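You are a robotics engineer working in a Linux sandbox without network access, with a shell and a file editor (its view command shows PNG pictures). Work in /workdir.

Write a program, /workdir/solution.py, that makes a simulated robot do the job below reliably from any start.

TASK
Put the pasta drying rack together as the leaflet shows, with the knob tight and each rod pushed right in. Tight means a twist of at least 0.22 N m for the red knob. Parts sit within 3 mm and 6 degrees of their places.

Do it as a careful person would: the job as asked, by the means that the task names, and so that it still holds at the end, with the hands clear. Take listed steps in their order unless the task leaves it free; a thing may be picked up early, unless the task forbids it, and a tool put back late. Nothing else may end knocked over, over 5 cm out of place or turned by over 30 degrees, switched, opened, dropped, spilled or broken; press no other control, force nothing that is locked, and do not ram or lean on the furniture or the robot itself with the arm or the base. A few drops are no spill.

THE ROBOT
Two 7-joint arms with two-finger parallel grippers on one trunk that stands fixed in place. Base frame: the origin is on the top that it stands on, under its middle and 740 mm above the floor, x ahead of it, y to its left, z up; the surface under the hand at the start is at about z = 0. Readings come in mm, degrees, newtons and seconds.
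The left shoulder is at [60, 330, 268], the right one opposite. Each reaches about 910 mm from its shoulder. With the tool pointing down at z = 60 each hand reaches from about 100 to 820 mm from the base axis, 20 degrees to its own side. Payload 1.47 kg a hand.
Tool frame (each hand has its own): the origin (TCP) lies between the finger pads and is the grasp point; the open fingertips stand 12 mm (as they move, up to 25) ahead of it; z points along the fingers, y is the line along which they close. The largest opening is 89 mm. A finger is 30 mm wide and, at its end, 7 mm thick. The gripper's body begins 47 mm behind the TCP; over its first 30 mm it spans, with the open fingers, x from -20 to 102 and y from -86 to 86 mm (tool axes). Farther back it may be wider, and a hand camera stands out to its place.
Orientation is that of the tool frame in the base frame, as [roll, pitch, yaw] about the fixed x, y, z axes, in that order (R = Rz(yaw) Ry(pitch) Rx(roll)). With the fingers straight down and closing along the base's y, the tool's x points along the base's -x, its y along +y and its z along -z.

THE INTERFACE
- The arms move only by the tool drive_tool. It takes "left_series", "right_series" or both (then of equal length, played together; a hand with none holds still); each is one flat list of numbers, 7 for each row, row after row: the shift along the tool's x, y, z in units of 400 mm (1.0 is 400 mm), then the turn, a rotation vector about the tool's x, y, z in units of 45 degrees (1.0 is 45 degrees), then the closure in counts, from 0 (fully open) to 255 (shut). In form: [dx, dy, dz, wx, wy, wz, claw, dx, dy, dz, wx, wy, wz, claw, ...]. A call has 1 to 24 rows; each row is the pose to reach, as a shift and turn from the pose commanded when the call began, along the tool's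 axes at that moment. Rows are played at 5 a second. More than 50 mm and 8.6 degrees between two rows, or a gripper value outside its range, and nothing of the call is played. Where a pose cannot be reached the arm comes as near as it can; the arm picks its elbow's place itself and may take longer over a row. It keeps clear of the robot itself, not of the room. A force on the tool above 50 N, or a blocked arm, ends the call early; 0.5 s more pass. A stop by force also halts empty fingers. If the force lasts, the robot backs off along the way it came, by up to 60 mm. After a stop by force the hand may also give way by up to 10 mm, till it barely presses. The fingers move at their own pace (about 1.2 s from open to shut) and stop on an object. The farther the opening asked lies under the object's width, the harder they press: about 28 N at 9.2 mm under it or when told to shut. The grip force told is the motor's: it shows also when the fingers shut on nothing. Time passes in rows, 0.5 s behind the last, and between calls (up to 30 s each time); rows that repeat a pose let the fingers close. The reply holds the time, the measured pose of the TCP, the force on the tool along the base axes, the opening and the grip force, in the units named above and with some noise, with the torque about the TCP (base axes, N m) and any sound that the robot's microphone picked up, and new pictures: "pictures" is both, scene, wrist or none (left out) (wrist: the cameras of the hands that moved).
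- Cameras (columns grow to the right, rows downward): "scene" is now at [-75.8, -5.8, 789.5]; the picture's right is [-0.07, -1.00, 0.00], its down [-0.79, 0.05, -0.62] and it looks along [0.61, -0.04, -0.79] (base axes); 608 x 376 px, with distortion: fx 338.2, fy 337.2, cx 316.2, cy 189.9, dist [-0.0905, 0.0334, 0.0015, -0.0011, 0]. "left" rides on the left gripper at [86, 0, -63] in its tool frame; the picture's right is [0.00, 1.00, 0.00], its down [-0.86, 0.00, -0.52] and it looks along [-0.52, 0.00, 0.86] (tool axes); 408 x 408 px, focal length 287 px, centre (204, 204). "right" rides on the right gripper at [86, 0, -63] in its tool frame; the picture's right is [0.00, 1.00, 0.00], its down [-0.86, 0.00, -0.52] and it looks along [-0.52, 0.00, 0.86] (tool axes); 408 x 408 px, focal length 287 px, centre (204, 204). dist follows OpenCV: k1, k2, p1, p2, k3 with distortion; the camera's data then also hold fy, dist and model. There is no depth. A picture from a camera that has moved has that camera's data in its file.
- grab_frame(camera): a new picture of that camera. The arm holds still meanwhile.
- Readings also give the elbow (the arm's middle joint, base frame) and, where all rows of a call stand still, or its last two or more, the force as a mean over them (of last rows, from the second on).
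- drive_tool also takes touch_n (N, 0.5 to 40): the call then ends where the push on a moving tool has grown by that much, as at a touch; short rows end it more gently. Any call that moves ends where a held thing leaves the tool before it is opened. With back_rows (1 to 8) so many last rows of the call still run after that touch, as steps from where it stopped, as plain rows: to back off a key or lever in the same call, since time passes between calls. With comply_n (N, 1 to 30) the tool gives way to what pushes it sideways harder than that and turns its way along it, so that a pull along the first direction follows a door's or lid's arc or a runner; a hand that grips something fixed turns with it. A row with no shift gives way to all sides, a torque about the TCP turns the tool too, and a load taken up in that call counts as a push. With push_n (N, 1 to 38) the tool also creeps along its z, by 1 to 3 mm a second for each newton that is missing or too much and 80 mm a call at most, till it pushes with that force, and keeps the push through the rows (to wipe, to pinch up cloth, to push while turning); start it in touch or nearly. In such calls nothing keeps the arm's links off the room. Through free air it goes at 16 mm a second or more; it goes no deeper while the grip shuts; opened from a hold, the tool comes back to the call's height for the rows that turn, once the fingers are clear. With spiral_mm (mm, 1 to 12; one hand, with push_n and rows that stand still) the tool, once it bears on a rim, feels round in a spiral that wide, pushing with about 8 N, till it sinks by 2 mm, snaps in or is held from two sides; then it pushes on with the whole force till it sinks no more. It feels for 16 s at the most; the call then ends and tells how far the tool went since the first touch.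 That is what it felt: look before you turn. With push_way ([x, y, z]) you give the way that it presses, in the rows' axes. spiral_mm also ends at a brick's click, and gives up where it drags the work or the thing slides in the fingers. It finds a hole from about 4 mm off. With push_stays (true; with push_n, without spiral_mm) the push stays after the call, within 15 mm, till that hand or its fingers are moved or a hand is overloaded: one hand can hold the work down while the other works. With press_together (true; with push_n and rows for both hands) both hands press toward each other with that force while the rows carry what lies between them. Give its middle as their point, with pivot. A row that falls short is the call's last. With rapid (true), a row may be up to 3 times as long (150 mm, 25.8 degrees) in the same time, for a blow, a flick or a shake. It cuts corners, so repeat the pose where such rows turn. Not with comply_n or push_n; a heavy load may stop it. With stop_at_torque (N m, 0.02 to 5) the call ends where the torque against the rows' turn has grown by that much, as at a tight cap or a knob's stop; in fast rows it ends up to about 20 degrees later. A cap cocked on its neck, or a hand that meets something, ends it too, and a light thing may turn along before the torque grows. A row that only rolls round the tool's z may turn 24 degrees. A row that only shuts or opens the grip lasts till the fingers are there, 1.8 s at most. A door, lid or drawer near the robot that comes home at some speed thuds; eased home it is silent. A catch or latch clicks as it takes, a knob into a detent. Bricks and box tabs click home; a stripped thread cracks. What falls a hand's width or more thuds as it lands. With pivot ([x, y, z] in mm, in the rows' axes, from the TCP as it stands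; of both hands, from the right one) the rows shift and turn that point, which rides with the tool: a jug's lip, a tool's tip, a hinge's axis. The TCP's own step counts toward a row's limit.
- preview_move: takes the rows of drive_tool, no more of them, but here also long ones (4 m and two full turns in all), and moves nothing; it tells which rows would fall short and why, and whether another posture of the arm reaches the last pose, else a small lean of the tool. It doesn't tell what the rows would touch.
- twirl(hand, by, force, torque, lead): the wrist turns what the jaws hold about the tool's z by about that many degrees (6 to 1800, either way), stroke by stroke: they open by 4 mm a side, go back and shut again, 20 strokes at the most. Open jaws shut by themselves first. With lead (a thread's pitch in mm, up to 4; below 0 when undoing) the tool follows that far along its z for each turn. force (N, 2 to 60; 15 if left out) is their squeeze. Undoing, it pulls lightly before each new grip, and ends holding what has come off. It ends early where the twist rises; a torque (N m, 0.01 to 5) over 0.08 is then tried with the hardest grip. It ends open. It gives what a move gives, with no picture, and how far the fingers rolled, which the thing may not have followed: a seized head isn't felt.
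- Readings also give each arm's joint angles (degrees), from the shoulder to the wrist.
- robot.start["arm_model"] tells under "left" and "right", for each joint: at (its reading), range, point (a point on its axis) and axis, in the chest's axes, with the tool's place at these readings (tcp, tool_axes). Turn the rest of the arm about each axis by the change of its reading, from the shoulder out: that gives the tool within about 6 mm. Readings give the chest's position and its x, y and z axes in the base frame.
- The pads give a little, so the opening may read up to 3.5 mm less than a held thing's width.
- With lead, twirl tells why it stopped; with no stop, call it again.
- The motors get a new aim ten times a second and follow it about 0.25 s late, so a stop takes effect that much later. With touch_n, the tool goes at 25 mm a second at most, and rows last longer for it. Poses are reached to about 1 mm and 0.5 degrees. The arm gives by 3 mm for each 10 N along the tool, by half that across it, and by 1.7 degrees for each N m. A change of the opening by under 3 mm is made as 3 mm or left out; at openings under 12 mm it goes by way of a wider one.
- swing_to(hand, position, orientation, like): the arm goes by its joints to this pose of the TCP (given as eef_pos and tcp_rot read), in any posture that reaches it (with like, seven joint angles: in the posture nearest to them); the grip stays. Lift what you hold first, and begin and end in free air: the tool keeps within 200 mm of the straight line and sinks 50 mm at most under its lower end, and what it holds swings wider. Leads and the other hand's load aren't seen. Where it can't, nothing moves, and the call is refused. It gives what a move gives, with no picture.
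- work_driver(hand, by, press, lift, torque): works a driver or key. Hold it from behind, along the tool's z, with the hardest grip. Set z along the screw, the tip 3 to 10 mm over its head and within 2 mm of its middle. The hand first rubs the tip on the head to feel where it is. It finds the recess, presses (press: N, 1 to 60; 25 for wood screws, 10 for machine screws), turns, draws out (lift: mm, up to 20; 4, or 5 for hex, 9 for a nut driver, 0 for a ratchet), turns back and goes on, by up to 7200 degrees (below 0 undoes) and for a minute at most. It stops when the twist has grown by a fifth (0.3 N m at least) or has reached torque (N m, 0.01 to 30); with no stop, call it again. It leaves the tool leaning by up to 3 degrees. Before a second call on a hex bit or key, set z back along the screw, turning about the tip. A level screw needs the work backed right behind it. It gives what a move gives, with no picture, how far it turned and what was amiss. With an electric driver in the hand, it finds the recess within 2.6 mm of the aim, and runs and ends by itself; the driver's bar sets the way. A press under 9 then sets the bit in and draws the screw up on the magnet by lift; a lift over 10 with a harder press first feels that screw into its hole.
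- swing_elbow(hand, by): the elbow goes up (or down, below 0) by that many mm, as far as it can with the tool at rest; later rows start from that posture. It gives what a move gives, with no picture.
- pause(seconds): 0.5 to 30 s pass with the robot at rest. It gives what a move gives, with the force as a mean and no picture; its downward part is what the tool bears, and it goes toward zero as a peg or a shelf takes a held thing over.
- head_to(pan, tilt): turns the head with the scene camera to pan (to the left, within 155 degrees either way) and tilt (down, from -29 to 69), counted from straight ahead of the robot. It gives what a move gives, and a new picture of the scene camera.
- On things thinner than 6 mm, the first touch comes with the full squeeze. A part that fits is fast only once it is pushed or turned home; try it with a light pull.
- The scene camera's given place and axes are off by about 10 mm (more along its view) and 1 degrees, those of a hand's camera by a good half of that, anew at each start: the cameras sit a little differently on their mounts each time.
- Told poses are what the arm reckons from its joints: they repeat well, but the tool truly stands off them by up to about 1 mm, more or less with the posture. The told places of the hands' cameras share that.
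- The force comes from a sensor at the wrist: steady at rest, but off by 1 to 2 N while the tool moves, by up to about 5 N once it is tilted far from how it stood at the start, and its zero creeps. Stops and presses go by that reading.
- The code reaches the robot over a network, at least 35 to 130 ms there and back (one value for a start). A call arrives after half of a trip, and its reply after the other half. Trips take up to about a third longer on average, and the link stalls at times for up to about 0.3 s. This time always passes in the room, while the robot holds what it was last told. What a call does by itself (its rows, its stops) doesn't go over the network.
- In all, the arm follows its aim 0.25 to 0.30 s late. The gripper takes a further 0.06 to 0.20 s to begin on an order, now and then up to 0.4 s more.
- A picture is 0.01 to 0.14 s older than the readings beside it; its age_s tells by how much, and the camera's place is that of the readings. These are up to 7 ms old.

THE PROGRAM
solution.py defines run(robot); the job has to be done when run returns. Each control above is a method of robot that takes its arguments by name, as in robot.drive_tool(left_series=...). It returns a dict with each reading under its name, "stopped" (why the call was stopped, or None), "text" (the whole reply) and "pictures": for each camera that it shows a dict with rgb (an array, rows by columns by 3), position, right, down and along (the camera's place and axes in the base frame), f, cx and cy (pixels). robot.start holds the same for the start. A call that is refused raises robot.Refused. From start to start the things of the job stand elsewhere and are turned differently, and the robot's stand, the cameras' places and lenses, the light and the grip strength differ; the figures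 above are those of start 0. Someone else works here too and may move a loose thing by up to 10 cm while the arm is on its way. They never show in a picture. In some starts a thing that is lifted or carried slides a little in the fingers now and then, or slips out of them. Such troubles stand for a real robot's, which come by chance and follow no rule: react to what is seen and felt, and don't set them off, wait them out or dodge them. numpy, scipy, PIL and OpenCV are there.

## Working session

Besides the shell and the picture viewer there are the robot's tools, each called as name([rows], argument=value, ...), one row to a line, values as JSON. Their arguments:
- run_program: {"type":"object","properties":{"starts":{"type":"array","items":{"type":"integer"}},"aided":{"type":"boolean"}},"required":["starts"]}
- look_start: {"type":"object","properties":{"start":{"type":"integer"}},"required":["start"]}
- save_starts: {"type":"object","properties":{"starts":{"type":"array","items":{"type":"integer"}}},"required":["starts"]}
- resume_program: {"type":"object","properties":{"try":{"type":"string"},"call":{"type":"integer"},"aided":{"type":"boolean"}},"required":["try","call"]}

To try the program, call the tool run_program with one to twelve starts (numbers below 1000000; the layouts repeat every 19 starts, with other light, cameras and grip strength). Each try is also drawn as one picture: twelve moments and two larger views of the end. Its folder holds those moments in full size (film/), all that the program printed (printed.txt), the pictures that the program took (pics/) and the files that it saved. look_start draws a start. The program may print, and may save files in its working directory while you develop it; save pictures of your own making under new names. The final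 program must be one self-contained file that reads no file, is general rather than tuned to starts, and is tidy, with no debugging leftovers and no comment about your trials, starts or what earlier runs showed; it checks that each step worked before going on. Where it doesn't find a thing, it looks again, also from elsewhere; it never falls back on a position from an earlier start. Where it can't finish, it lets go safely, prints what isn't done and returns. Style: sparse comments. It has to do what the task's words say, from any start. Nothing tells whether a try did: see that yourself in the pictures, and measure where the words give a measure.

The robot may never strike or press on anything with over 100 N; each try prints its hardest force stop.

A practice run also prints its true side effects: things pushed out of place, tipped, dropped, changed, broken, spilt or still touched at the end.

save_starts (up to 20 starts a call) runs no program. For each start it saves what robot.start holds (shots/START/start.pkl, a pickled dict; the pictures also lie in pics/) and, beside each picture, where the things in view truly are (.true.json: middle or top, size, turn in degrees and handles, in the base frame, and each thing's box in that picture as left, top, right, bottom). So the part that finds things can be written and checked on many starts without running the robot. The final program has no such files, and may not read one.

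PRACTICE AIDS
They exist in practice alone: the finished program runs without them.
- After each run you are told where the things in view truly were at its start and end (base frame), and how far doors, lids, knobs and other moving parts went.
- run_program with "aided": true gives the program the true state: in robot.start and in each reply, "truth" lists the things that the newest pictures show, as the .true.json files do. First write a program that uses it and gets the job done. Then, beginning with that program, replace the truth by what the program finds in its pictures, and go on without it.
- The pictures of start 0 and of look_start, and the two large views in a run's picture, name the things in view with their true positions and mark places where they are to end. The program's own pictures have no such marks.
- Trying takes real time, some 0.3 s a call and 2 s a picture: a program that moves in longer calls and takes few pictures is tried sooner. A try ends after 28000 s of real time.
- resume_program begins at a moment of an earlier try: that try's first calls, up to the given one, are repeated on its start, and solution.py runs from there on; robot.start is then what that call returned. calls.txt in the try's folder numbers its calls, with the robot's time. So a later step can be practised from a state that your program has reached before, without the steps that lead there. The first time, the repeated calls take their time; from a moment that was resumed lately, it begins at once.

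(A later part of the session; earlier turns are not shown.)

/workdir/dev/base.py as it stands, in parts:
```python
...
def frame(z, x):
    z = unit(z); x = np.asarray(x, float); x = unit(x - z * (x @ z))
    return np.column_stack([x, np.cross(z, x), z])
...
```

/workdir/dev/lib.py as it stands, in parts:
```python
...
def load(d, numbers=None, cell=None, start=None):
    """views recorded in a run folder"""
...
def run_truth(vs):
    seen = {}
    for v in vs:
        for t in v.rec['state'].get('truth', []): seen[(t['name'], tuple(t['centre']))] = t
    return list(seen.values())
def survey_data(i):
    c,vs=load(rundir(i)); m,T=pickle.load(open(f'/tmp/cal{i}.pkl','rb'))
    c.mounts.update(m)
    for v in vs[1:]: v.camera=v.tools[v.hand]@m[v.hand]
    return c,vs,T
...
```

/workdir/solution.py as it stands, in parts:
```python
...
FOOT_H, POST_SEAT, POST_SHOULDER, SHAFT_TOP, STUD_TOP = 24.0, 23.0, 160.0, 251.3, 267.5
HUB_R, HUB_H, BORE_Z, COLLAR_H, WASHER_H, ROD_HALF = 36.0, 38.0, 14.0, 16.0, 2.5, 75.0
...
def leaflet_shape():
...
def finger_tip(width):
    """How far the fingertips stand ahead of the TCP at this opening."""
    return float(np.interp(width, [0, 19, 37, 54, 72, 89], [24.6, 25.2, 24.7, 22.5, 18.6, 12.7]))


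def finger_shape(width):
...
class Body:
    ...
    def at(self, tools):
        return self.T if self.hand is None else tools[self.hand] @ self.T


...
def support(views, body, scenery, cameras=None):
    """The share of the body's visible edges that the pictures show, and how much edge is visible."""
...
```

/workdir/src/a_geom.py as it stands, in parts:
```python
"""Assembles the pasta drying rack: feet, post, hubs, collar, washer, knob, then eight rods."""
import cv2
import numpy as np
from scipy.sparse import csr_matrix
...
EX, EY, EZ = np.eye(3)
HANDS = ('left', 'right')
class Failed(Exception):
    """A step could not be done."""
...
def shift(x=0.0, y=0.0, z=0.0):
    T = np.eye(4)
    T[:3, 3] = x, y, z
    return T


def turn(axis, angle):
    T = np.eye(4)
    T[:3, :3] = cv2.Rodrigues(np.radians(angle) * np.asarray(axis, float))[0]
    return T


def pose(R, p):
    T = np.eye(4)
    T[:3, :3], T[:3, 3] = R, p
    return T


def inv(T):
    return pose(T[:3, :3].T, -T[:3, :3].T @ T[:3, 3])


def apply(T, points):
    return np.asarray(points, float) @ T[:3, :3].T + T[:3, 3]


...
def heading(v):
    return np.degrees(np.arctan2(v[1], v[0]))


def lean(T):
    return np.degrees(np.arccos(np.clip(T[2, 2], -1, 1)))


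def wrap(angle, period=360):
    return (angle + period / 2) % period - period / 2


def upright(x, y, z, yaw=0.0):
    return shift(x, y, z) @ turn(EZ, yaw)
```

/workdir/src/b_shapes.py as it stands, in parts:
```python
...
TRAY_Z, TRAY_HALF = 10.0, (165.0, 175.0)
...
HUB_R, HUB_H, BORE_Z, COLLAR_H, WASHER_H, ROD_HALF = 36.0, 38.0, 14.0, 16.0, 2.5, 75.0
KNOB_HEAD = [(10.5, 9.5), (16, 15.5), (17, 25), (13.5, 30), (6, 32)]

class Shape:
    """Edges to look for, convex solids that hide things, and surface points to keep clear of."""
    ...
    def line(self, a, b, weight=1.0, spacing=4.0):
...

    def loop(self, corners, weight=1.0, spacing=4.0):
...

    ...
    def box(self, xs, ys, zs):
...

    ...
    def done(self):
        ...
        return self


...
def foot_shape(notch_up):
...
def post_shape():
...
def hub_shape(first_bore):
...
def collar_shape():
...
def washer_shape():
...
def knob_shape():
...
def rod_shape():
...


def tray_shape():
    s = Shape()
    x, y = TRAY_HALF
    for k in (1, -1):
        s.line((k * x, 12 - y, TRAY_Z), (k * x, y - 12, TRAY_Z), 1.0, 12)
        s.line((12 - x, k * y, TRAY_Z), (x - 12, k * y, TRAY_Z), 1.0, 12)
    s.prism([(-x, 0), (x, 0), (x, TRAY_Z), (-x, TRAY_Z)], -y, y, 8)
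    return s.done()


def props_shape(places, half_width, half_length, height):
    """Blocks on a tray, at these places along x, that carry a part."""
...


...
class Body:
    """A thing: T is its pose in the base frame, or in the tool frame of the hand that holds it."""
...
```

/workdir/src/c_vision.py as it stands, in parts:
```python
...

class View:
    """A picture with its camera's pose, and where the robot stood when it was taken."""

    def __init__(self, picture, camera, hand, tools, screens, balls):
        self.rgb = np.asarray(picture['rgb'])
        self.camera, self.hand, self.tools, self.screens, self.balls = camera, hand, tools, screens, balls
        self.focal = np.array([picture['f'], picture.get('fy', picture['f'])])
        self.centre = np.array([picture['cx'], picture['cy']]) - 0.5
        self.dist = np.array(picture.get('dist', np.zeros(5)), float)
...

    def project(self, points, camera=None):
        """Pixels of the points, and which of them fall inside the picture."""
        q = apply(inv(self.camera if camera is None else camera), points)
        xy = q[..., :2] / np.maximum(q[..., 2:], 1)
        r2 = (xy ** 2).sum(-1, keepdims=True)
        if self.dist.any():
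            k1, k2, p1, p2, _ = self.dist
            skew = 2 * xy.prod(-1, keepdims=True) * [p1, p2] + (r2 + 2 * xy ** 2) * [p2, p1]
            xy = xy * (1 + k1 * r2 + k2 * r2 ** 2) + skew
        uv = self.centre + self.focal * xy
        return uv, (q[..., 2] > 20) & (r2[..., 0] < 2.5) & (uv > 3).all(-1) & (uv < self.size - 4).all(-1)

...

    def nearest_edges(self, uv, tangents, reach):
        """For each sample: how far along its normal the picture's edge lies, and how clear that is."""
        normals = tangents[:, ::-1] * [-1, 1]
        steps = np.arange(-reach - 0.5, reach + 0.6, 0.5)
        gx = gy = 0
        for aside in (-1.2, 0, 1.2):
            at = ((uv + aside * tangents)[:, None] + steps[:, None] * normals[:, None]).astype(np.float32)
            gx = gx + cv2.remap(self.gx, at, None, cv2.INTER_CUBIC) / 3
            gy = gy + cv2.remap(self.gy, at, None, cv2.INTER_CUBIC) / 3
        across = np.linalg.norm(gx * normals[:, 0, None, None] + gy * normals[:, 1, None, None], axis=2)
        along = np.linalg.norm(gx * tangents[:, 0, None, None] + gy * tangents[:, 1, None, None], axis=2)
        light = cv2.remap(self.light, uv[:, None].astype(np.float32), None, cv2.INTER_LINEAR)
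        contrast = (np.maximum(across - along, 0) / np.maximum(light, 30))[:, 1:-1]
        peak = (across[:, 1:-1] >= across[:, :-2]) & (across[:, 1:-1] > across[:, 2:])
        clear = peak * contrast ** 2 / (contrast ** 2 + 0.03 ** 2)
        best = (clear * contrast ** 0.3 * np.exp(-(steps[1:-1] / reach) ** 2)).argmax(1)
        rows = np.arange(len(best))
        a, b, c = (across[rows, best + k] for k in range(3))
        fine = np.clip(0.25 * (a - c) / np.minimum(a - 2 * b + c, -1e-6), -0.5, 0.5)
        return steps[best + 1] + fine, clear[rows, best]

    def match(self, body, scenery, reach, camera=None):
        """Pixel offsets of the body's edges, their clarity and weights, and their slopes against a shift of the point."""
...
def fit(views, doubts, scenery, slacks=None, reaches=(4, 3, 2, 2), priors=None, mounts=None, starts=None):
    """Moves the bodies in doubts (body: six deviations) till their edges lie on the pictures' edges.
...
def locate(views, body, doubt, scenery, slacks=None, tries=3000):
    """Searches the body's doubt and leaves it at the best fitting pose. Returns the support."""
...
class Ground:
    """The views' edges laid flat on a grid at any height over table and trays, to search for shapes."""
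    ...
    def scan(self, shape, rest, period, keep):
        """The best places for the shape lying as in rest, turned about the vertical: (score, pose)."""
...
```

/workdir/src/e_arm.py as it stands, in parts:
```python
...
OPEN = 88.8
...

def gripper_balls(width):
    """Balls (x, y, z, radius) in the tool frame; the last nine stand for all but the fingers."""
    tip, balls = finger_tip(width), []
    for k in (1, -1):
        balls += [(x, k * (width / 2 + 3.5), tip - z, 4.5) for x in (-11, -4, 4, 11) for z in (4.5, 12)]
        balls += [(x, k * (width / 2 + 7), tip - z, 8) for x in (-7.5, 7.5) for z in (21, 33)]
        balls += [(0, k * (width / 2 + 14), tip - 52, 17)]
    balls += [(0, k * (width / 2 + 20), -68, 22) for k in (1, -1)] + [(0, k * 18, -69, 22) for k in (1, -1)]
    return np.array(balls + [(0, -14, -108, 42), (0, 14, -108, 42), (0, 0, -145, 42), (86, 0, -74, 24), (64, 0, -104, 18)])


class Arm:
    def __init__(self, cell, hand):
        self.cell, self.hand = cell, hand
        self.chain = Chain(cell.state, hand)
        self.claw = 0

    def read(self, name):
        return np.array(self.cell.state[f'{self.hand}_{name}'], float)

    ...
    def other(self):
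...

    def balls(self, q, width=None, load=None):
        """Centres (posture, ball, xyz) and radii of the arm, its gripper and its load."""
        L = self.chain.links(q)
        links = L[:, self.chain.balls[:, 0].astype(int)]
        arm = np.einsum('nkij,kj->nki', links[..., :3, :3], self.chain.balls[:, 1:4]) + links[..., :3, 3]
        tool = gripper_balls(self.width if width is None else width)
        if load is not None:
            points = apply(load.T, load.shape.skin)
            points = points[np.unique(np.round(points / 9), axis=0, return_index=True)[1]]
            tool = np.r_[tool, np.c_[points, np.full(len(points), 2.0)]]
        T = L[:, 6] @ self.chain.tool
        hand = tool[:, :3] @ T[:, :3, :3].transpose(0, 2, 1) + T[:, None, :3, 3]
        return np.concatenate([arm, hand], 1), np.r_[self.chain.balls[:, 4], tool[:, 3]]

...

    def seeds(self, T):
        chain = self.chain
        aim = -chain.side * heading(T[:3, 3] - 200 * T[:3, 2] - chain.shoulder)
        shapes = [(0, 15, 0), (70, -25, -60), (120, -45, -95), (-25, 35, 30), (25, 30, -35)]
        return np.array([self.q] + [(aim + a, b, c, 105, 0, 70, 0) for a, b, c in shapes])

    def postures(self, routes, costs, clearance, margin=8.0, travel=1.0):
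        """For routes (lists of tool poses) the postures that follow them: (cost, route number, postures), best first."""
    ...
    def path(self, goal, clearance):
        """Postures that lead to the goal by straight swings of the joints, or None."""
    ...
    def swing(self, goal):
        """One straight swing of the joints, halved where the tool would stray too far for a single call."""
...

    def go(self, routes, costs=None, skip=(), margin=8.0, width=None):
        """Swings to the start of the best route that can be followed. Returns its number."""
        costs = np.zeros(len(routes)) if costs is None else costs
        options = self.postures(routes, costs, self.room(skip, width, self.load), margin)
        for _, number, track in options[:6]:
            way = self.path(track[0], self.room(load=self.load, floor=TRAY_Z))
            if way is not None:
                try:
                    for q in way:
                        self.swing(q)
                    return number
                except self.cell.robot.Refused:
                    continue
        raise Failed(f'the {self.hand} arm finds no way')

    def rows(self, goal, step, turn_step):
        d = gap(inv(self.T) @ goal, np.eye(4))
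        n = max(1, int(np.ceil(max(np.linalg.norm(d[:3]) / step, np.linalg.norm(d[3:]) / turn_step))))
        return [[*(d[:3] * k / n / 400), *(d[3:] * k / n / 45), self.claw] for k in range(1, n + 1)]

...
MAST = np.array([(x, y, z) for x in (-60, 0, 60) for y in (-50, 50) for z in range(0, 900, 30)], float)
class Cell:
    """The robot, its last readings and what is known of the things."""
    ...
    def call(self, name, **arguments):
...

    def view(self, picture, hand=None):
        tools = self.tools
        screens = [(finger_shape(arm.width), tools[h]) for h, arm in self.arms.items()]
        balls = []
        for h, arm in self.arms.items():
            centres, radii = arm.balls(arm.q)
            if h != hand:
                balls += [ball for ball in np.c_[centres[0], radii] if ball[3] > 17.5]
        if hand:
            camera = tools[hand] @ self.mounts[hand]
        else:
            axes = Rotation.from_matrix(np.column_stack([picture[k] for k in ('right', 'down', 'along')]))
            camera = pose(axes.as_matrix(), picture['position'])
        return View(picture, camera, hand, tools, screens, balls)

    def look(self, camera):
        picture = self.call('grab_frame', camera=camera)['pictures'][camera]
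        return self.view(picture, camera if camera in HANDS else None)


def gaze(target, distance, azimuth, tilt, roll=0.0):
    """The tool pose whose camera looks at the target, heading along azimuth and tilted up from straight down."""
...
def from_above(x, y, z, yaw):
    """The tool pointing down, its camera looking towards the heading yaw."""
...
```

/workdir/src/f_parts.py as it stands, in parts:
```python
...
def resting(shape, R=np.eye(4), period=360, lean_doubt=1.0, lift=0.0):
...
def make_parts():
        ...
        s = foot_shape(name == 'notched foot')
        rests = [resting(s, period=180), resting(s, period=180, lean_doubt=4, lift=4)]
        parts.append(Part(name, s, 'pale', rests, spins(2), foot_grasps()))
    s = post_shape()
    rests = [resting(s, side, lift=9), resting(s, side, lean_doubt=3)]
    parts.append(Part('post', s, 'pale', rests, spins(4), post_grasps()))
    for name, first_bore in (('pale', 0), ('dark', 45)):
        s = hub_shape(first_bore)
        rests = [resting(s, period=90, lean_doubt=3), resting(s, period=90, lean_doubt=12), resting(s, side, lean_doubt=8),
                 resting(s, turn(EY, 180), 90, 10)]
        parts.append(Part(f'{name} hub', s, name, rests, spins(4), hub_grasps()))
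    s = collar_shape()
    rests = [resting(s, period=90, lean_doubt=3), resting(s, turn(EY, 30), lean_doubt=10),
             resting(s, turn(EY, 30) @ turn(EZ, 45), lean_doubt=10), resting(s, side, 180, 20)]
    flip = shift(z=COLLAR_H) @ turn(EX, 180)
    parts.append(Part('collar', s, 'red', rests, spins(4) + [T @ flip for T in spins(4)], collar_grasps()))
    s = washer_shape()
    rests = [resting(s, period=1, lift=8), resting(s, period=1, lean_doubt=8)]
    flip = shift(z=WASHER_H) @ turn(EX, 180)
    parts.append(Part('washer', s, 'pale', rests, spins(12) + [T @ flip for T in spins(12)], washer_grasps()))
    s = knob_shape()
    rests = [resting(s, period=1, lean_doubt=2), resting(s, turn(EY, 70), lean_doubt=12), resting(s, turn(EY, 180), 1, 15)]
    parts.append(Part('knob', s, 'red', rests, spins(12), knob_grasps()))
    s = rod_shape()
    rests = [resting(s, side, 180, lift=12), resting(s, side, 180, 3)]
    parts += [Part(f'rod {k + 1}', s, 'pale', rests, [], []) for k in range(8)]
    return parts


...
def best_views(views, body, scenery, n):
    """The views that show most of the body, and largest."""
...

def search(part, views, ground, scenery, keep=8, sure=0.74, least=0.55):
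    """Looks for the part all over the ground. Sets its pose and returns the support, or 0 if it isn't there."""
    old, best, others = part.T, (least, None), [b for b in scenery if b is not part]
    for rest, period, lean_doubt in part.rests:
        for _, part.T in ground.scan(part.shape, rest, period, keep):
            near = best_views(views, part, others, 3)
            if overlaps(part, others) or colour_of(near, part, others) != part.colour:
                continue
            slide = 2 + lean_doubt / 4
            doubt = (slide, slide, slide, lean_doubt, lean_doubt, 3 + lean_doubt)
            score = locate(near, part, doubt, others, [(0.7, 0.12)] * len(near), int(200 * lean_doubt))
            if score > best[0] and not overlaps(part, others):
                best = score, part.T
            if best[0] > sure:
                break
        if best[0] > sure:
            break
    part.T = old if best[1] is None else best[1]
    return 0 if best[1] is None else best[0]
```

View /tmp/s.png

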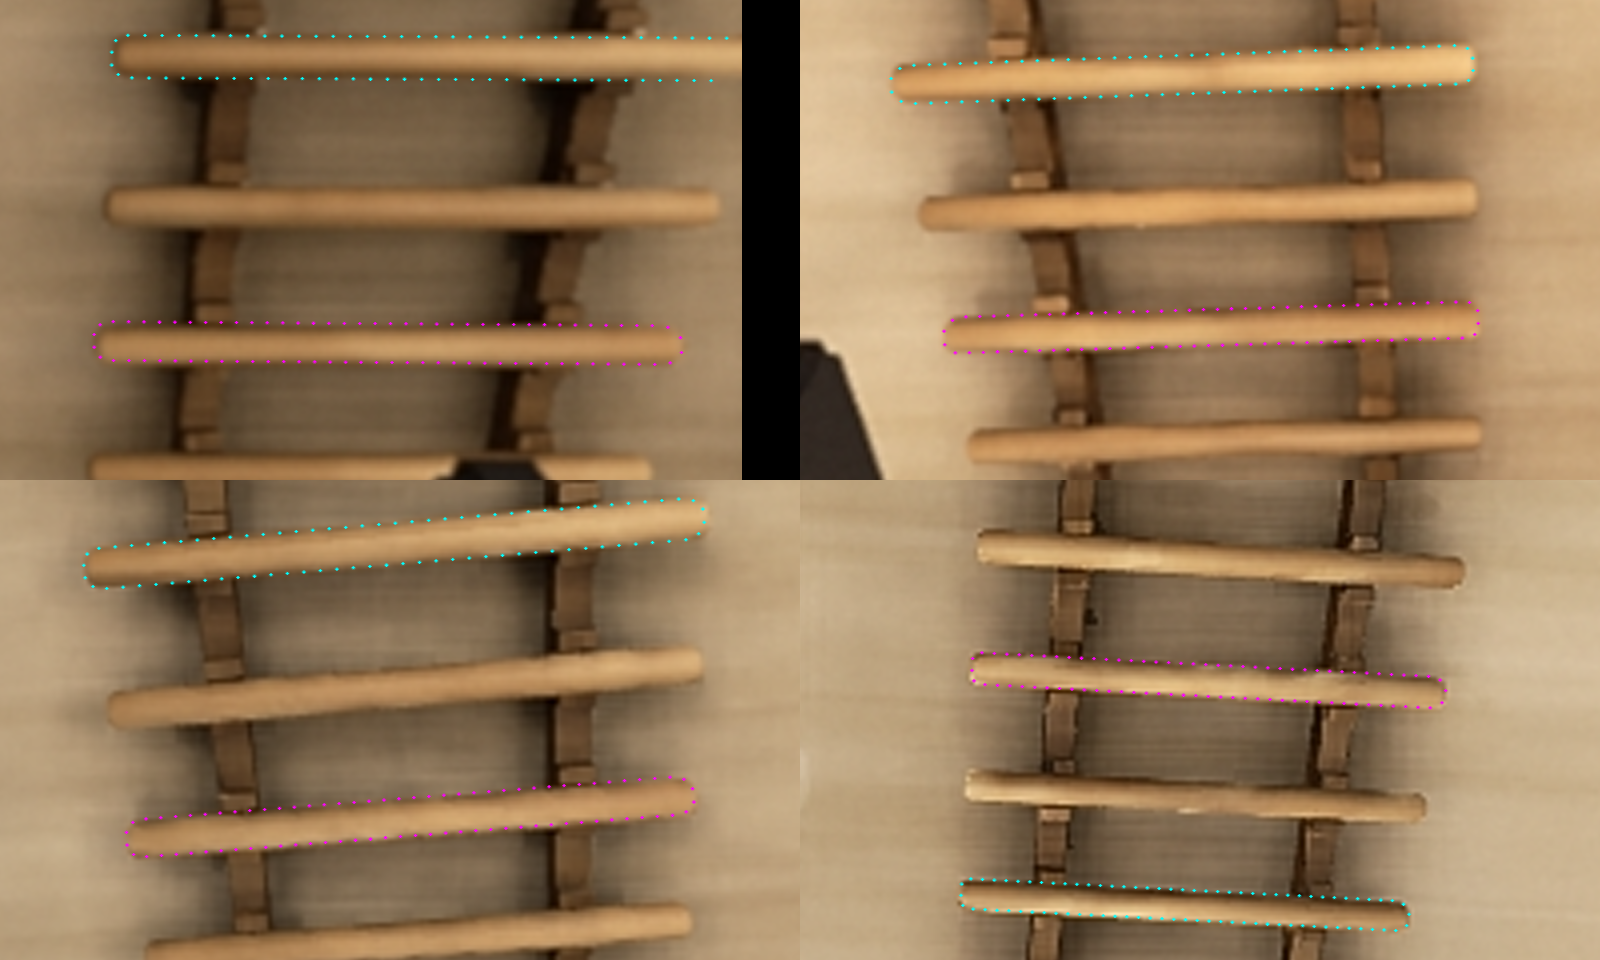

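```bash
cd /workdir && cat > /tmp/a.py <<'EOF'
import sys; sys.path.insert(0,'/workdir/dev')
from lib import *
shapes={'notched foot':foot_shape(True),'arched foot':foot_shape(False),'rack post':post_shape(),'pale hub':hub_shape(0),'dark hub':hub_shape(45),
 'red collar':collar_shape(),'brass washer':washer_shape(),'red knob':knob_shape()}
def boost(v,g):
    image = cv2.GaussianBlur(v.rgb.astype(np.float32), (0, 0), 0.65)
    m=image.mean(2,keepdims=True)
    ch=cv2.GaussianBlur(image/(m+12),(0,0),.5); ch-=ch.mean(2,keepdims=True)
    v.gx, v.gy = [np.dstack([cv2.Scharr(m,-1,*d)/32*3**.5, g*cv2.Scharr(ch,-1,*d)/32*v.light[...,None]]) for d in ((1,0),(0,1))]
def stats(v,b,sc):
    r=v.match(b,sc,2)
    if r is None: return None
    P,o,cl,w,n,sl=r
    out=np.sign((sl*(P-apply(b.T,b.shape.middle))).sum(1)); k=w*cl*(np.abs(o)<1.3)
    return [(w*cl*np.exp(-o**2)).sum()/(w.sum()+4), np.sqrt((k*o**2).sum()/k.sum()), (k*o*out).sum()/k.sum()]
res={}
for i in (0,3,8,11,13,16):
    c,vs,TF=survey_data(i); tr=run_truth(vs); R=pickle.load(open(f'/tmp/ref{i}.pkl','rb'))
    for g in (0,1,2,3.5):
        for k in (1,11,2,7): boost(vs[k],g)
        rods=[Body('r',rod_shape(),shift(*t['centre'])@turn(EZ,t['yaw']+90)@turn(EY,90)) for t in tr if 'rod' in t['name']]
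        for b,ks in [(r,(1,11)) for r in rods[1::2]]+[(Body(n,shapes[n],R[n][0]),(2,7)) for n in R if n!='notched foot']:
            for k in ks:
                fit([vs[k]],{b:(1,1,.3,.3,.3,1)},[],reaches=(2,2)); s=stats(vs[k],b,[])
                if s: res.setdefault((b.name,g),[]).append(s)
for n in dict.fromkeys(k[0] for k in res): print(n.ljust(13),*[np.nanmean(res[n,g],0) for g in (0,1,2,3.5)])
EOF
OMP_NUM_THREADS=1 python3 /tmp/a.py
```

```text
r             [ 0.58  0.48 -0.06] [ 0.62  0.46 -0.05] [ 0.67  0.43 -0.07] [ 0.74  0.4  -0.03]
arched foot   [ 0.8   0.31 -0.04] [ 0.82  0.31 -0.05] [ 0.83  0.3  -0.05] [ 0.84  0.31 -0.04]
rack post     [ 0.61  0.47 -0.06] [ 0.65  0.47 -0.05] [ 0.7   0.45 -0.03] [ 0.75  0.44 -0.01]
pale hub      [ 0.75  0.34 -0.  ] [0.77 0.34 0.  ] [ 0.77  0.35 -0.  ] [0.77 0.38 0.01]
red collar    [ 0.74  0.31 -0.1 ] [ 0.75  0.31 -0.11] [ 0.75  0.32 -0.14] [ 0.73  0.35 -0.16]
dark hub      [ 0.81  0.27 -0.06] [ 0.82  0.27 -0.06] [ 0.82  0.27 -0.06] [ 0.83  0.28 -0.06]
brass washer  [ 0.78  0.24 -0.06] [ 0.82  0.23 -0.06] [ 0.83  0.22 -0.07] [ 0.83  0.23 -0.06]
red knob      [0.72 0.33 0.05] [0.79 0.3  0.01] [ 0.82  0.29 -0.05] [ 0.83  0.29 -0.1 ]
```

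```bash
cd /workdir && python3 - <<'EOF'
s=open('src/c_vision.py').read()
old=s[s.index("class View:"):s.index("    def project(")]
new='''class Sight:
    """A camera's pose and lens, and where the robot stands in its way."""

    def __init__(self, lens, camera, hand, tools, screens, balls):
        self.camera, self.hand, self.tools, self.screens, self.balls = camera, hand, tools, screens, balls
        self.focal = np.array([lens['f'], lens.get('fy', lens['f'])])
        self.centre = np.array([lens['cx'], lens['cy']]) - 0.5
        self.dist = np.array(lens.get('dist', np.zeros(5)), float)
        self.size = np.array(np.shape(lens['rgb'])[1::-1])

'''
s=s.replace(old,new)
s=s.replace('''    def nearest_edges(self''','''
class View(Sight):
    """A picture, with its edges in light and in hue."""

    def __init__(self, picture, *where):
        super().__init__(picture, *where)
        self.rgb = np.asarray(picture['rgb'])
        image = cv2.GaussianBlur(self.rgb.astype(np.float32), (0, 0), 0.65)
        grey = image.mean(2)
        hue = cv2.GaussianBlur((image - grey[..., None]) / (grey[..., None] + 12), (0, 0), 0.5)
        self.light = cv2.GaussianBlur(grey, (0, 0), 1.5) + 30
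        self.gx, self.gy = (np.dstack([1.7 * cv2.Scharr(grey, -1, *d), 3 * self.light[..., None] * cv2.Scharr(hue, -1, *d)]) / 32
                            for d in ((1, 0), (0, 1)))
        grain = np.dstack([(self.gx ** 2 - self.gy ** 2).sum(2), 2 * (self.gx * self.gy).sum(2)])
        grain = cv2.GaussianBlur(grain, (0, 0), 0.6)
        # Edge direction as a doubled angle; the length nears 1 on any clear edge.
        self.grain = grain / (np.linalg.norm(grain, axis=2) + (0.06 * self.light) ** 2)[:, :, None]

    def nearest_edges(self''')
open('src/c_vision.py','w').write(s)

s=open('src/b_shapes.py').read()
s=s.replace('''def tray_shape():''','''def row_shape():
    """The eight rods side by side on their two rails."""
    s = Shape()
    for y in ROD_ROW:
        s.loop([(-ROD_HALF, y - 5, 27), (ROD_HALF, y - 5, 27), (ROD_HALF, y + 5, 27), (-ROD_HALF, y + 5, 27)], 1.0, 12)
    for x in (-46, -38, 38, 46):
        for y in ROD_ROW[1:]:
            s.line((x, y - 30, 22), (x, y - 8, 22), 1.0, 12)
    s.box((-46, 46), (ROD_ROW[0], ROD_ROW[-1]), (TRAY_Z, 11))
    return s.done()


def tray_shape():''')
s=s.replace("KNOB_HEAD =","ROD_ROW = 38.0 * (np.arange(8) - 3.5)\nKNOB_HEAD =")
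open('src/b_shapes.py','w').write(s)
EOF
cat > dev/t_row.py <<'EOF'
from lib import *
for i in map(int,sys.argv[1:]):
    c,vs,TF=survey_data(i); tr=run_truth(vs)
    L=vs[1].rec['bodies'][0][1]; t0=time.time()
    views=[vs[k] for k in (1,2,3,7,8,11)]
    area=apply(L,[(x,y,0) for x in (-30,480) for y in (-640,640)])
    g=Ground(views,area,4); line=f'{i:2d}'
    C=np.array([t['centre'] for t in tr if 'rod' in t['name']])
    for s,T in g.scan(row_shape(),np.eye(4),180,3):
        b=Body('row',row_shape(),T)
        f=locate(views,b,(4,4,.5,.1,.1,1),[],tries=400)
        line+=f' |{s:.2f} {f:.2f} {np.linalg.norm(b.T[:2,3]-C.mean(0)[:2]):.1f}'
    print(line,round(time.time()-t0,1),flush=True)
EOF
cd dev && export OMP_NUM_THREADS=1 OPENBLAS_NUM_THREADS=1 && (python3 t_row.py 0 1 2 3 4 5 6 7 8 9 > /tmp/o1 2>&1 & python3 t_row.py 10 11 12 13 14 15 16 17 18 > /tmp/o2 2>&1; wait); cat /tmp/o1 /tmp/o2
```

```text
 0 |0.38 0.64 0.6 |0.35 0.61 38.4 |0.35 0.59 37.7 3.0
 1 |0.37 0.65 5.6 |0.34 0.59 37.3 |0.34 0.58 39.5 2.9
 2 |0.39 0.64 0.3 |0.32 0.56 37.8 |0.32 0.59 38.1 2.4
 3 |0.36 0.58 2.1 |0.34 0.57 37.3 |0.33 0.54 38.9 2.8
 4 |0.39 0.60 1.1 |0.34 0.55 38.9 |0.34 0.58 37.0 2.9
 5 |0.40 0.60 1.3 |0.32 0.56 37.5 |0.31 0.55 38.4 3.1
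 6 |0.39 0.60 4.5 |0.34 0.56 38.4 |0.34 0.56 38.3 3.3
 7 |0.39 0.65 5.3 |0.36 0.58 38.5 |0.35 0.59 38.3 2.3
 8 |0.40 0.52 0.8 |0.32 0.50 37.5 |0.32 0.47 38.8 3.1
 9 |0.40 0.64 4.6 |0.36 0.58 38.6 |0.35 0.58 38.0 2.4
10 |0.42 0.68 0.6 |0.36 0.60 37.7 |0.36 0.63 38.2 2.7
11 |0.40 0.58 2.7 |0.36 0.51 38.9 |0.35 0.53 37.2 2.2
12 |0.39 0.65 4.6 |0.35 0.58 38.1 |0.33 0.60 38.5 2.8
13 |0.39 0.64 0.2 |0.33 0.58 37.8 |0.32 0.58 38.3 3.4
14 |0.40 0.58 1.3 |0.34 0.52 38.6 |0.33 0.53 37.3 3.4
15 |0.37 0.58 2.1 |0.32 0.54 37.7 |0.32 0.55 38.3 3.3
16 |0.40 0.59 2.0 |0.34 0.52 39.5 |0.32 0.52 36.6 2.2
17 |0.37 0.60 1.0 |0.35 0.55 38.5 |0.35 0.54 37.5 3.3
18 |0.40 0.63 5.3 |0.38 0.56 38.6 |0.37 0.55 38.6 3.4
```

```bash
cd /workdir && python3 - <<'EOF'
s=open('src/e_arm.py').read()
old=s[s.index("def gripper_balls"):s.index("class Arm:")]
new='''HAND_LENS = {'f': 287.0, 'cx': 204, 'cy': 204, 'rgb': np.empty((408, 408, 0))}


def gripper_balls(width, closing_to=None):
    """Balls (x, y, z, radius) in the tool frame. The fingertips advance as they close."""
    tip, balls = finger_tip(width if closing_to is None else closing_to), []
    for k in (1, -1):
        balls += [(x, k * (width / 2 + 3.5), tip - z, 4.5) for x in (-11, -4, 4, 11) for z in (4.5, 12)]
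        balls += [(x, k * (width / 2 + 7), tip - z, 8) for x in (-7.5, 7.5) for z in (21, 33)]
        balls += [(0, k * (width / 2 + 14), tip - 52, 17)]
    balls += [(0, k * (width / 2 + 20), -68, 22) for k in (1, -1)] + [(0, y, -69, 22) for y in (-18, 0, 18)]
    return np.array(balls + [(0, -14, -108, 42), (0, 14, -108, 42), (0, 0, -145, 42), (86, 0, -74, 24), (64, 0, -104, 18)])


'''
s=s.replace("\n\n"+old,new)
old=s[s.index("    def balls(self"):s.index("    def seeds(")]
new='''    def balls(self, q, tool=None):
        """Centres (posture, ball, xyz) and radii of the arm and of the balls that its tool carries."""
        L = self.chain.links(q)
        links = L[:, self.chain.balls[:, 0].astype(int)]
        arm = np.einsum('nkij,kj->nki', links[..., :3, :3], self.chain.balls[:, 1:4]) + links[..., :3, 3]
        tool = gripper_balls(self.width) if tool is None else tool
        T = L[:, 6] @ self.chain.tool
        hand = tool[:, :3] @ T[:, :3, :3].transpose(0, 2, 1) + T[:, None, :3, 3]
        return np.concatenate([arm, hand], 1), np.r_[self.chain.balls[:, 4], tool[:, 3]]

    def laden(self):
        """The balls of the gripper and of what it holds."""
        tool = gripper_balls(self.width)
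        if self.load is None:
            return tool
        points = apply(self.load.T, self.load.shape.skin)
        points = points[np.unique(np.round(points / 9), axis=0, return_index=True)[1]]
        return np.r_[tool, np.c_[points, np.full(len(points), 2.0)]]

    def room(self, tool=None, skip=(), other=None, floor=0.0):
        """A function that gives each posture's least distance from the things, the table and the other arm.

        The other arm counts in the postures `other`; by default, as it stands."""
        tools, tool = self.cell.tools, self.laden() if tool is None else tool
        things = [b for b in self.cell.bodies if b.hand != self.hand and b not in skip and not (b.hand and other is not None)]
        tree = cKDTree(np.concatenate([apply(b.at(tools), b.shape.skin) for b in things] + [MAST]))
        far = np.array([[0, 0, 1e4, 0]])
        for q in [self.other.q] if other is None else other:
            centres, radii = self.other.balls(q, self.other.laden())
            far = np.r_[far, np.c_[centres[0], radii]]

        def clearance(q):
            centres, radii = self.balls(q, tool)
            radii[:len(self.chain.balls)] += 10
            free = np.minimum(tree.query(centres, distance_upper_bound=120)[0], centres[..., 2] - floor) - radii
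            square = (centres ** 2).sum(2)[..., None] - 2 * centres @ far[:, :3].T + (far[:, :3] ** 2).sum(1)
            robot = (np.sqrt(np.maximum(square, 0)) - far[:, 3]).min(2) - radii
            return np.minimum(np.minimum(free, robot - 12).min(1), 50)
        return clearance

'''
s=s.replace(old,new)
old=s[s.index("    def go(self"):s.index("    def rows(")]
new='''    def follow(self, options):
        """Swings to the start of the best option that there is a way to. Returns that option."""
        for option in options[:6]:
            way = self.path(option[2][0], self.room(floor=TRAY_Z))
            if way is not None:
                try:
                    for q in way:
                        self.swing(q)
                    return option
                except self.cell.robot.Refused:
                    continue
        raise Failed(f'the {self.hand} arm finds no way')

    def go(self, poses, costs, margin=20.0, other=None):
        """Swings to the best of these tool poses."""
        return self.follow(self.postures([[T] for T in poses], costs, self.room(other=other), margin))

    def park(self):
        places = [self.chain.shoulder + (x, self.chain.side * y, z) for x, y, z in ((270, 90, 130), (200, 220, 100), (330, 0, 200))]
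        if min(np.linalg.norm(self.T[:3, 3] - p) for p in places) > 20:
            poses = [from_above(*p, yaw) for p in places for yaw in range(0, 360, 45)]
            self.go(poses, np.arange(len(poses)) // 8)

    def make_room(self, options, tool=None):
        """Parks the other arm if it stands near the best option's postures."""
        if options and self.room(tool, self.cell.bodies, floor=-100)(options[0][2]).min() < 30:
            self.other.park()

'''
s=s.replace(old,new)
old=s[s.index("    def view(self"):s.index("    def look(self")]
new='''    def screens(self, hand):
        """What of the robot may hide things from this hand's camera: fingers, and balls for the rest."""
        balls = []
        for arm in self.arms.values():
            centres, radii = arm.balls(arm.q)
            if arm.hand != hand:
                balls += [ball for ball in np.c_[centres[0], radii] if ball[3] > 17.5]
        return [(finger_shape(arm.width), arm.T) for arm in self.arms.values()], balls

    def view(self, picture, hand=None):
        if hand:
            camera = self.tools[hand] @ self.mounts[hand]
        else:
            axes = Rotation.from_matrix(np.column_stack([picture[k] for k in ('right', 'down', 'along')]))
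            camera = pose(axes.as_matrix(), picture['position'])
        return View(picture, camera, hand, self.tools, *self.screens(hand))

'''
s=s.replace(old,new)
open('src/e_arm.py','w').write(s)

s=open('src/f_parts.py').read()
s=s.replace("keep=8, sure=0.74, least=0.55)","slack=(0.7, 0.12), keep=8, sure=0.74, least=0.6)").replace("[(0.7, 0.12)] * len(near)","[slack] * len(near)")
s=s.replace("rests = [resting(s, period=90, lean_doubt=3), resting(s, period=90, lean_doubt=12), resting(s, side, lean_doubt=8),\n                 resting(s, turn(EY, 180), 90, 10)]",
 "rests = [resting(s, period=90, lean_doubt=10), resting(s, side, lean_doubt=8), resting(s, turn(EY, 180), 90, 10)]")
s=s.replace("rests, [], []) for k","rests, [np.eye(4), turn(EX, 180)], []) for k")
open('src/f_parts.py','w').write(s)
s=open('src/a_geom.py').read()
s=s.replace("import cv2\n","from collections import namedtuple\n\nimport cv2\n")
open('src/a_geom.py','w').write(s)
EOF
cat > src/g_grasp.py <<'EOF'
# ---------------------------------------------------------------- grasps

Grasp = namedtuple('Grasp', 'T width opening cost')


def pinch(point, yaw, pitch, below, width, opening, cost=0.0):
    """A grasp at a point of the part. The camera's side heads along yaw and is raised by pitch;
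    the fingers' lowest corners end `below` the point."""
    depth = (below - 15 * abs(np.sin(np.radians(pitch)))) / np.cos(np.radians(pitch))
    T = shift(*point) @ turn(EZ, yaw) @ turn(EY, -pitch) @ turn(EX, 180) @ shift(z=depth - finger_tip(width))
    return Grasp(T, width, opening, cost + abs(pitch) / 12)


def foot_grasps():
    """Beside the notch, with the camera over the hole."""
    return [pinch((44 * k, 0, 12), 90 + 90 * k, pitch, 8, 44, 62) for k in (1, -1) for pitch in (0, 15, -15, 30, -30)]


def post_grasps():
    """Across two flats of the shaft, slanted so that the post can be stood up."""
    grasps = []
    for yaw in range(0, 360, 90):
        for slant, cost in ((45, 0), (55, 0.3), (65, 1), (80, 3), (100, 5), (120, 6)):
            for k in (1, -1):
                T = shift(z=POST_SHOULDER + 32) @ turn(EZ, yaw) @ turn(EY, -k * slant) @ turn(EX, 180) @ shift(z=-14)
                grasps.append(Grasp(T, 15.2, 36, cost + (k < 0)))
    return grasps


def hub_grasps():
    grasps = [pinch((0, 0, 32), yaw, 0, 5, 34, 56) for yaw in range(0, 360, 15)]
    for yaw in range(0, 360, 30):
        grasps += [pinch((0, 0, 13), yaw, pitch, 9, 72, OPEN, 4) for pitch in (0, 25, -25, 45, -45)]
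    return grasps


def collar_grasps():
    grasps = [pinch((0, 0, 8), yaw, pitch, 5, 34, 56) for yaw in range(0, 360, 15) for pitch in (0, 15, -15, 30, -30, 45)]
    flip = shift(z=COLLAR_H) @ turn(EX, 180)
    return grasps + [g._replace(T=flip @ g.T) for g in grasps]


def washer_grasps():
    return [pinch((0, 0, 0), yaw, pitch, below, 34, 52) for yaw in range(0, 360, 30) for pitch, below in ((0, 3), (15, 5.5), (-15, 5.5), (30, 6))]


def knob_grasps():
    return [pinch((0, 0, 20), yaw, pitch, 9, 34, 56, 4 * (pitch != 0)) for yaw in range(0, 360, 30) for pitch in (0, 25, -25)]
EOF
cat > src/h_survey.py <<'EOF'
# ---------------------------------------------------------------- the survey

def around(azimuth):
    return [azimuth + d for d in (0, 20, -20, 45, -45)]


class Survey(Cell):
    """Finds the things on the table and calibrates the hands' cameras on them."""

    def __init__(self, robot):
        super().__init__(robot)
        self.parts = {part.name: part for part in make_parts()}
        self.rods = [part for part in self.parts.values() if part.name.startswith('rod')]
        self.leaflet, self.trays = Body('leaflet', leaflet_shape()), []

    @property
    def area(self):
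        """Corners of the table's stretch in front of the leaflet."""
        return apply(self.leaflet.T, [(x, y, 0) for x in (-40, 480) for y in (-640, 640)])

    @property
    def ahead(self):
        return heading(self.leaflet.T[:3, 0])

    def add(self, body):
        if body not in self.bodies:
            self.bodies.append(body)

    def look_at(self, arm, target, distance, azimuths, tilts):
        """A picture of the target from the first azimuth and tilt, or as near to them as the arm gets."""
        ways = [(a, t) for a in azimuths for t in tilts]
        costs = [abs(wrap(a - azimuths[0])) / 40 + abs(t - tilts[0]) / 15 for a, t in ways]
        options = arm.postures([[gaze(target, distance, a, t)] for a, t in ways], costs, arm.room(other=[]), 20)
        try:
            arm.make_room(options)
            arm.follow(options)
        except Failed:
            return []
        return [self.look(arm.hand)]

    def find_leaflet(self):
        for pan, tilt in ((0, 57), (0, 66), (-25, 57), (25, 57)):
            view = self.view(self.call('head_to', pan=pan, tilt=tilt)['pictures']['scene'])
            found = []
            for _, self.leaflet.T in Ground([view], [(-100, -500), (800, 500)], 8).scan(self.leaflet.shape, np.eye(4), 360, 4):
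                found.append((locate([view], self.leaflet, (12, 12, 1, 0.1, 0.1, 2), [], [(8, 1)], 600), self.leaflet.T))
            score, self.leaflet.T = max(found, key=lambda f: f[0])
            print('leaflet', round(score, 2), self.leaflet.T[:3, 3])  #DEV
            if score > 0.6:
                return self.add(self.leaflet)
        raise Failed('the leaflet was not found')

    def overview(self, arm, across, from_behind):
        target = apply(self.leaflet.T, (250 if from_behind else 200, across, 0))
        tilts = (8, 20, -5, -20) if from_behind else (15, 30, 45)
        return self.look_at(arm, target, 400, around(self.ahead + 180 * from_behind), tilts)

    def calibrate(self, views):
        """Takes pictures of the notched foot from several sides and corrects the cameras' mounts by them."""
        foot, close = self.parts['notched foot'], []
        for view in views[::-1]:
            if search(foot, [view], Ground([view], self.area, 3, [self.leaflet]), [self.leaflet], (6, 0.5), 3):
                break
        else:
            return None
        self.add(foot)
        for arm in self.arms.values():
            for distance, azimuth, tilts in ((300, 0, (30, 45)), (220, 90, (45, 30, 55)), (270, 180, (30, 15, 45, 0))):
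                close += self.look_at(arm, foot.T[:3, 3], distance, around(self.ahead - arm.chain.side * azimuth), tilts)
        rough, starts = foot.T, []
        for view in close:
            foot.T = rough
            locate([view], foot, (7, 7, 5, 0.5, 0.5, 1), self.bodies, tries=2000)
            starts.append(rough @ inv(foot.T) @ view.camera)
        foot.T, mounts = rough, dict(self.mounts)
        flat = {foot: upright(*rough[:2, 3], 0, heading(rough[:3, 0]))}
        fit(close, {foot: (8, 8, 0.7, 0.1, 0.1, 3)}, self.bodies, [(0.4, 0.08)] * len(close), (3, 2, 2, 2), flat, mounts, starts)
        good = [view.hand for view in close if support([view], foot, self.bodies)[0] > 0.45]
        print('calibration', [round(support([view], foot, self.bodies)[0], 2) for view in close])  #DEV
        if len(good) < len(close) or min(good.count(hand) for hand in HANDS) < 2:
            return None
        self.mounts = mounts
        for view in views:
            view.camera = view.tools[view.hand] @ mounts[view.hand]
        return close

    def find_trays(self, views):
        found = []
        for _, T in Ground(views, self.area, 6, [self.leaflet]).scan(tray_shape(), np.eye(4), 180, 5):
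            tray = Body('tray', tray_shape(), T)
            found.append((locate(views, tray, (5, 5, 0.5, 0.1, 0.1, 1.5), [self.leaflet], tries=400), tray))
        self.trays = [tray for score, tray in sorted(found, key=lambda f: -f[0])[:2] if score > 0.65]
        self.bodies += self.trays

    def find_row(self, views):
        """Finds the rods' rails, then a rod in each of their slots."""
        row = Body('row', row_shape())
        row.T = Ground(views, self.area, 4, [self.leaflet]).scan(row.shape, np.eye(4), 180, 1)[0][1]
        if locate(views, row, (4, 4, 0.5, 0.1, 0.1, 1), [], tries=400) < 0.4:
            return
        slots = []
        for y in np.r_[ROD_ROW[0] - 38, ROD_ROW, ROD_ROW[-1] + 38]:
            rod = Body('rod', self.rods[0].shape, row.T @ shift(0, y, 27) @ turn(EY, 90))
            near = best_views(views, rod, self.bodies, 3)
            slots.append((locate(near, rod, (3, 3, 0.5, 0.3, 0.3, 0.7), self.bodies, tries=300), rod.T))
        first = int(np.argmax([sum(score for score, _ in slots[k:k + 8]) for k in range(3)]))
        print('slots', [round(score, 2) for score, _ in slots])  #DEV
        self.add(Body('rails', props_shape((-42, 42), 4.5, 145, 29), row.T @ shift(y=38 * (first - 1))))
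        for rod, (score, T) in zip(self.rods, slots[first:]):
            if score > 0.45:
                rod.T = T
                self.add(rod)

    def find_parts(self, views):
        grounds = {cell: Ground(views, self.area, cell, [self.leaflet], self.trays) for cell in (2, 3)}
        for part in self.parts.values():
            if part not in self.bodies and part not in self.rods:
                score = search(part, views, grounds[3 if part.shape.radius > 100 else 2], self.bodies)
                print(part.name, round(score, 2), end=' | ')  #DEV
                if score:
                    self.add(part)

    def add_props(self):
        """The cradle and the pedestal stay behind on the tray when their parts are taken."""
        post, washer = self.parts['post'], self.parts['washer']
        if post.T[2, 3] > 31:
            self.add(Body('cradle', props_shape((50, 133), 6, 21, 38), upright(*post.T[:2, 3], 0, heading(post.T[:3, 2]))))
        if washer.T[2, 3] > 15:
            self.add(Body('pedestal', props_shape((0,), 6, 6, 18), upright(*washer.T[:2, 3], 0)))

    def survey(self):
        self.find_leaflet()
        views = [view for across in (300, 0) for arm in self.arms.values() for view in self.overview(arm, arm.chain.side * across, False)]
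        for _ in range(3):
            close = self.calibrate(views)
            if close:
                break
            views += [view for arm in self.arms.values() for view in self.overview(arm, 0, False)]
        else:
            raise Failed('the cameras could not be calibrated on the notched foot')
        views += close + [view for arm in self.arms.values() for view in self.overview(arm, arm.chain.side * 300, True)]
        self.find_trays(views)
        self.find_row(views)
        self.find_parts(views)
        doubts = {body: (2, 2, 1.5, 1, 1, 1.5) for body in self.bodies if body in self.parts.values() and body not in self.rods}
        doubts.update({tray: (2, 2, 0.5, 0.05, 0.05, 0.5) for tray in self.trays})
        fit(views, doubts, self.bodies, [(0.4, 0.08)] * len(views), (2, 2), mounts=self.mounts)
        locate(best_views(views, self.leaflet, [], 4), self.leaflet, (8, 8, 0.5, 0.1, 0.1, 1), [], tries=600)
        for part in self.parts.values():
            if part not in self.bodies:
                self.find_again(part)
        self.add_props()

    def find_again(self, part):
        """Looks for a part round its last known place, then all over the table."""
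        spots = [] if part.T is None else [(apply(part.at(self.tools), part.shape.middle) * [1, 1, 0], 330)]
        spots += [(apply(self.leaflet.T, (x, y, 0)), 330) for x in (300, 100) for y in (-150, 150, -420, 420)]
        part.hand, views = None, []
        self.bodies = [body for body in self.bodies if body is not part]
        for spot, distance in spots:
            arm = min(self.arms.values(), key=lambda a: np.linalg.norm(a.chain.shoulder - spot) + 500 * (a.load is not None))
            outward = heading(spot - arm.chain.shoulder)
            views += self.look_at(arm, spot, distance, around(outward), (20, 35, 50))
            views += self.look_at(arm, spot, distance, around(outward + 180), (15, 0, -15, -30))
            reach = np.array([spot - 260, spot + 260])
            if views and search(part, views, Ground(views, reach, 2, self.bodies, self.trays), self.bodies):
                return self.add(part)
        raise Failed(f'the {part.name} was not found')
EOF
cat > dev/rec.py <<'EOF'

# ---- development recorder
import pickle as _pk, time as _time, base64 as _b64, zlib as _zl
np.set_printoptions(precision=2, suppress=True, linewidth=200)
_view = Cell.view
_count = [0]; _calls = [0]
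def _rec_view(self, picture, hand=None):
    v = _view(self, picture, hand)
    v.number = _count[0]; _count[0] += 1
    _pk.dump(dict(picture=picture, hand=hand, state={k: x for k, x in self.state.items() if k not in ('pictures', 'text')}, mounts=dict(self.mounts),
                  bodies=[(b.name, b.T, b.hand) for b in self.bodies]), open(f'v{v.number:03d}.pkl', 'wb'))
    return v
Cell.view = _rec_view
_call = Cell.call
def _rec_call(self, name, **k):
    _calls[0] += 1
    try: r = _call(self, name, **k)
    except self.robot.Refused as e:
        print('REFUSED', name, str(e)[:200]); raise
    open('log.txt', 'a').write(f"{_calls[0]} {name} {({a: b for a, b in k.items() if 'series' not in a})} v{_count[0]}\n{r['text']}\n")
    return r
Cell.call = _rec_call
_PROPS = {'leaflet': leaflet_shape, 'tray': tray_shape, 'rails': lambda: props_shape((-42, 42), 4.5, 145, 29),
          'cradle': lambda: props_shape((50, 133), 6, 21, 38), 'pedestal': lambda: props_shape((0,), 6, 6, 18)}
def _plain(x): return isinstance(x, (int, float, str, bool, np.ndarray, type(None))) or isinstance(x, (list, tuple)) and not hasattr(x, '_fields') and all(map(_plain, x))
def checkpoint(job, name):
    d = dict(calls=_calls[0], mounts=job.mounts, claws={h: a.claw for h, a in job.arms.items()},
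             state={k: x for k, x in job.state.items() if k not in ('pictures', 'text', 'truth')},
             bodies=[(b.name, {k: x for k, x in vars(b).items() if _plain(x) and k not in ('rests', 'twins', 'grasps')}) for b in job.bodies],
             extra={k: x for k, x in vars(job).items() if _plain(x) and k not in ('bodies', 'trays', 'rods')})
    _pk.dump(d, open(f'cp_{name}.pkl', 'wb'))
def restore(cls, robot, d):
    class R:
        start = {**d['state'], **robot.start}
        def __getattr__(s, k): return getattr(robot, k)
    job = cls(R()); job.mounts = d['mounts']; vars(job).update(d['extra']); _calls[0] = d['calls']
    for h, a in job.arms.items(): a.claw = d['claws'][h]
    for name, v in d['bodies']:
        b = job.parts.get(name) or (job.leaflet if name == 'leaflet' else Body(name, _PROPS[name]()))
        vars(b).update(v); job.bodies.append(b)
        if name == 'tray': job.trays.append(b)
    return job
_N = {'post': 'rack post', 'collar': 'red collar', 'washer': 'brass washer', 'knob': 'red knob'}
def truth_of(job, name):
    return [t for t in job.state.get('truth', []) if t['name'] == ('drying rod' if name.startswith('rod') else _N.get(name, name))]
EOF
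cat > dev/build.py <<'EOF'
"""build.py main.py [checkpoint.pkl] -> solution.py ; build.py final"""
import sys, glob, base64, zlib, pickle
src = '\n\n'.join(open(f).read().rstrip('\n') + '\n' for f in sorted(glob.glob('/workdir/src/[a-z]_*.py')))
if sys.argv[1] == 'final':
    out = ''.join(l for l in src.splitlines(True) if not l.rstrip().endswith('#DEV'))
else:
    out = src + open('/workdir/dev/rec.py').read()
    if len(sys.argv) > 2:
        raw = open(sys.argv[2], 'rb').read(); print('resume at call', pickle.loads(raw)['calls'])
        out += f"CP = _pk.loads(_zl.decompress(_b64.b64decode({base64.b64encode(zlib.compress(raw))!r})))\n"
    else: out += 'CP = None\n'
    out += open(sys.argv[1]).read()
compile(out, 'solution.py', 'exec')
open('/workdir/solution.py', 'w').write(out)
EOF
cat > dev/m1.py <<'EOF'
def run(robot):
    job = Survey(robot); t0 = _time.time()
    job.survey()
    checkpoint(job, 'survey')
    print('\ntime', round(_time.time() - t0), job.state['t'], _calls[0])
    for p in job.parts.values(): print(p.name, apply(p.T, p.shape.middle).round(1), round(lean(p.T)), end='; ')
EOF
python3 dev/build.py dev/m1.py
```

```text
(no output)
```

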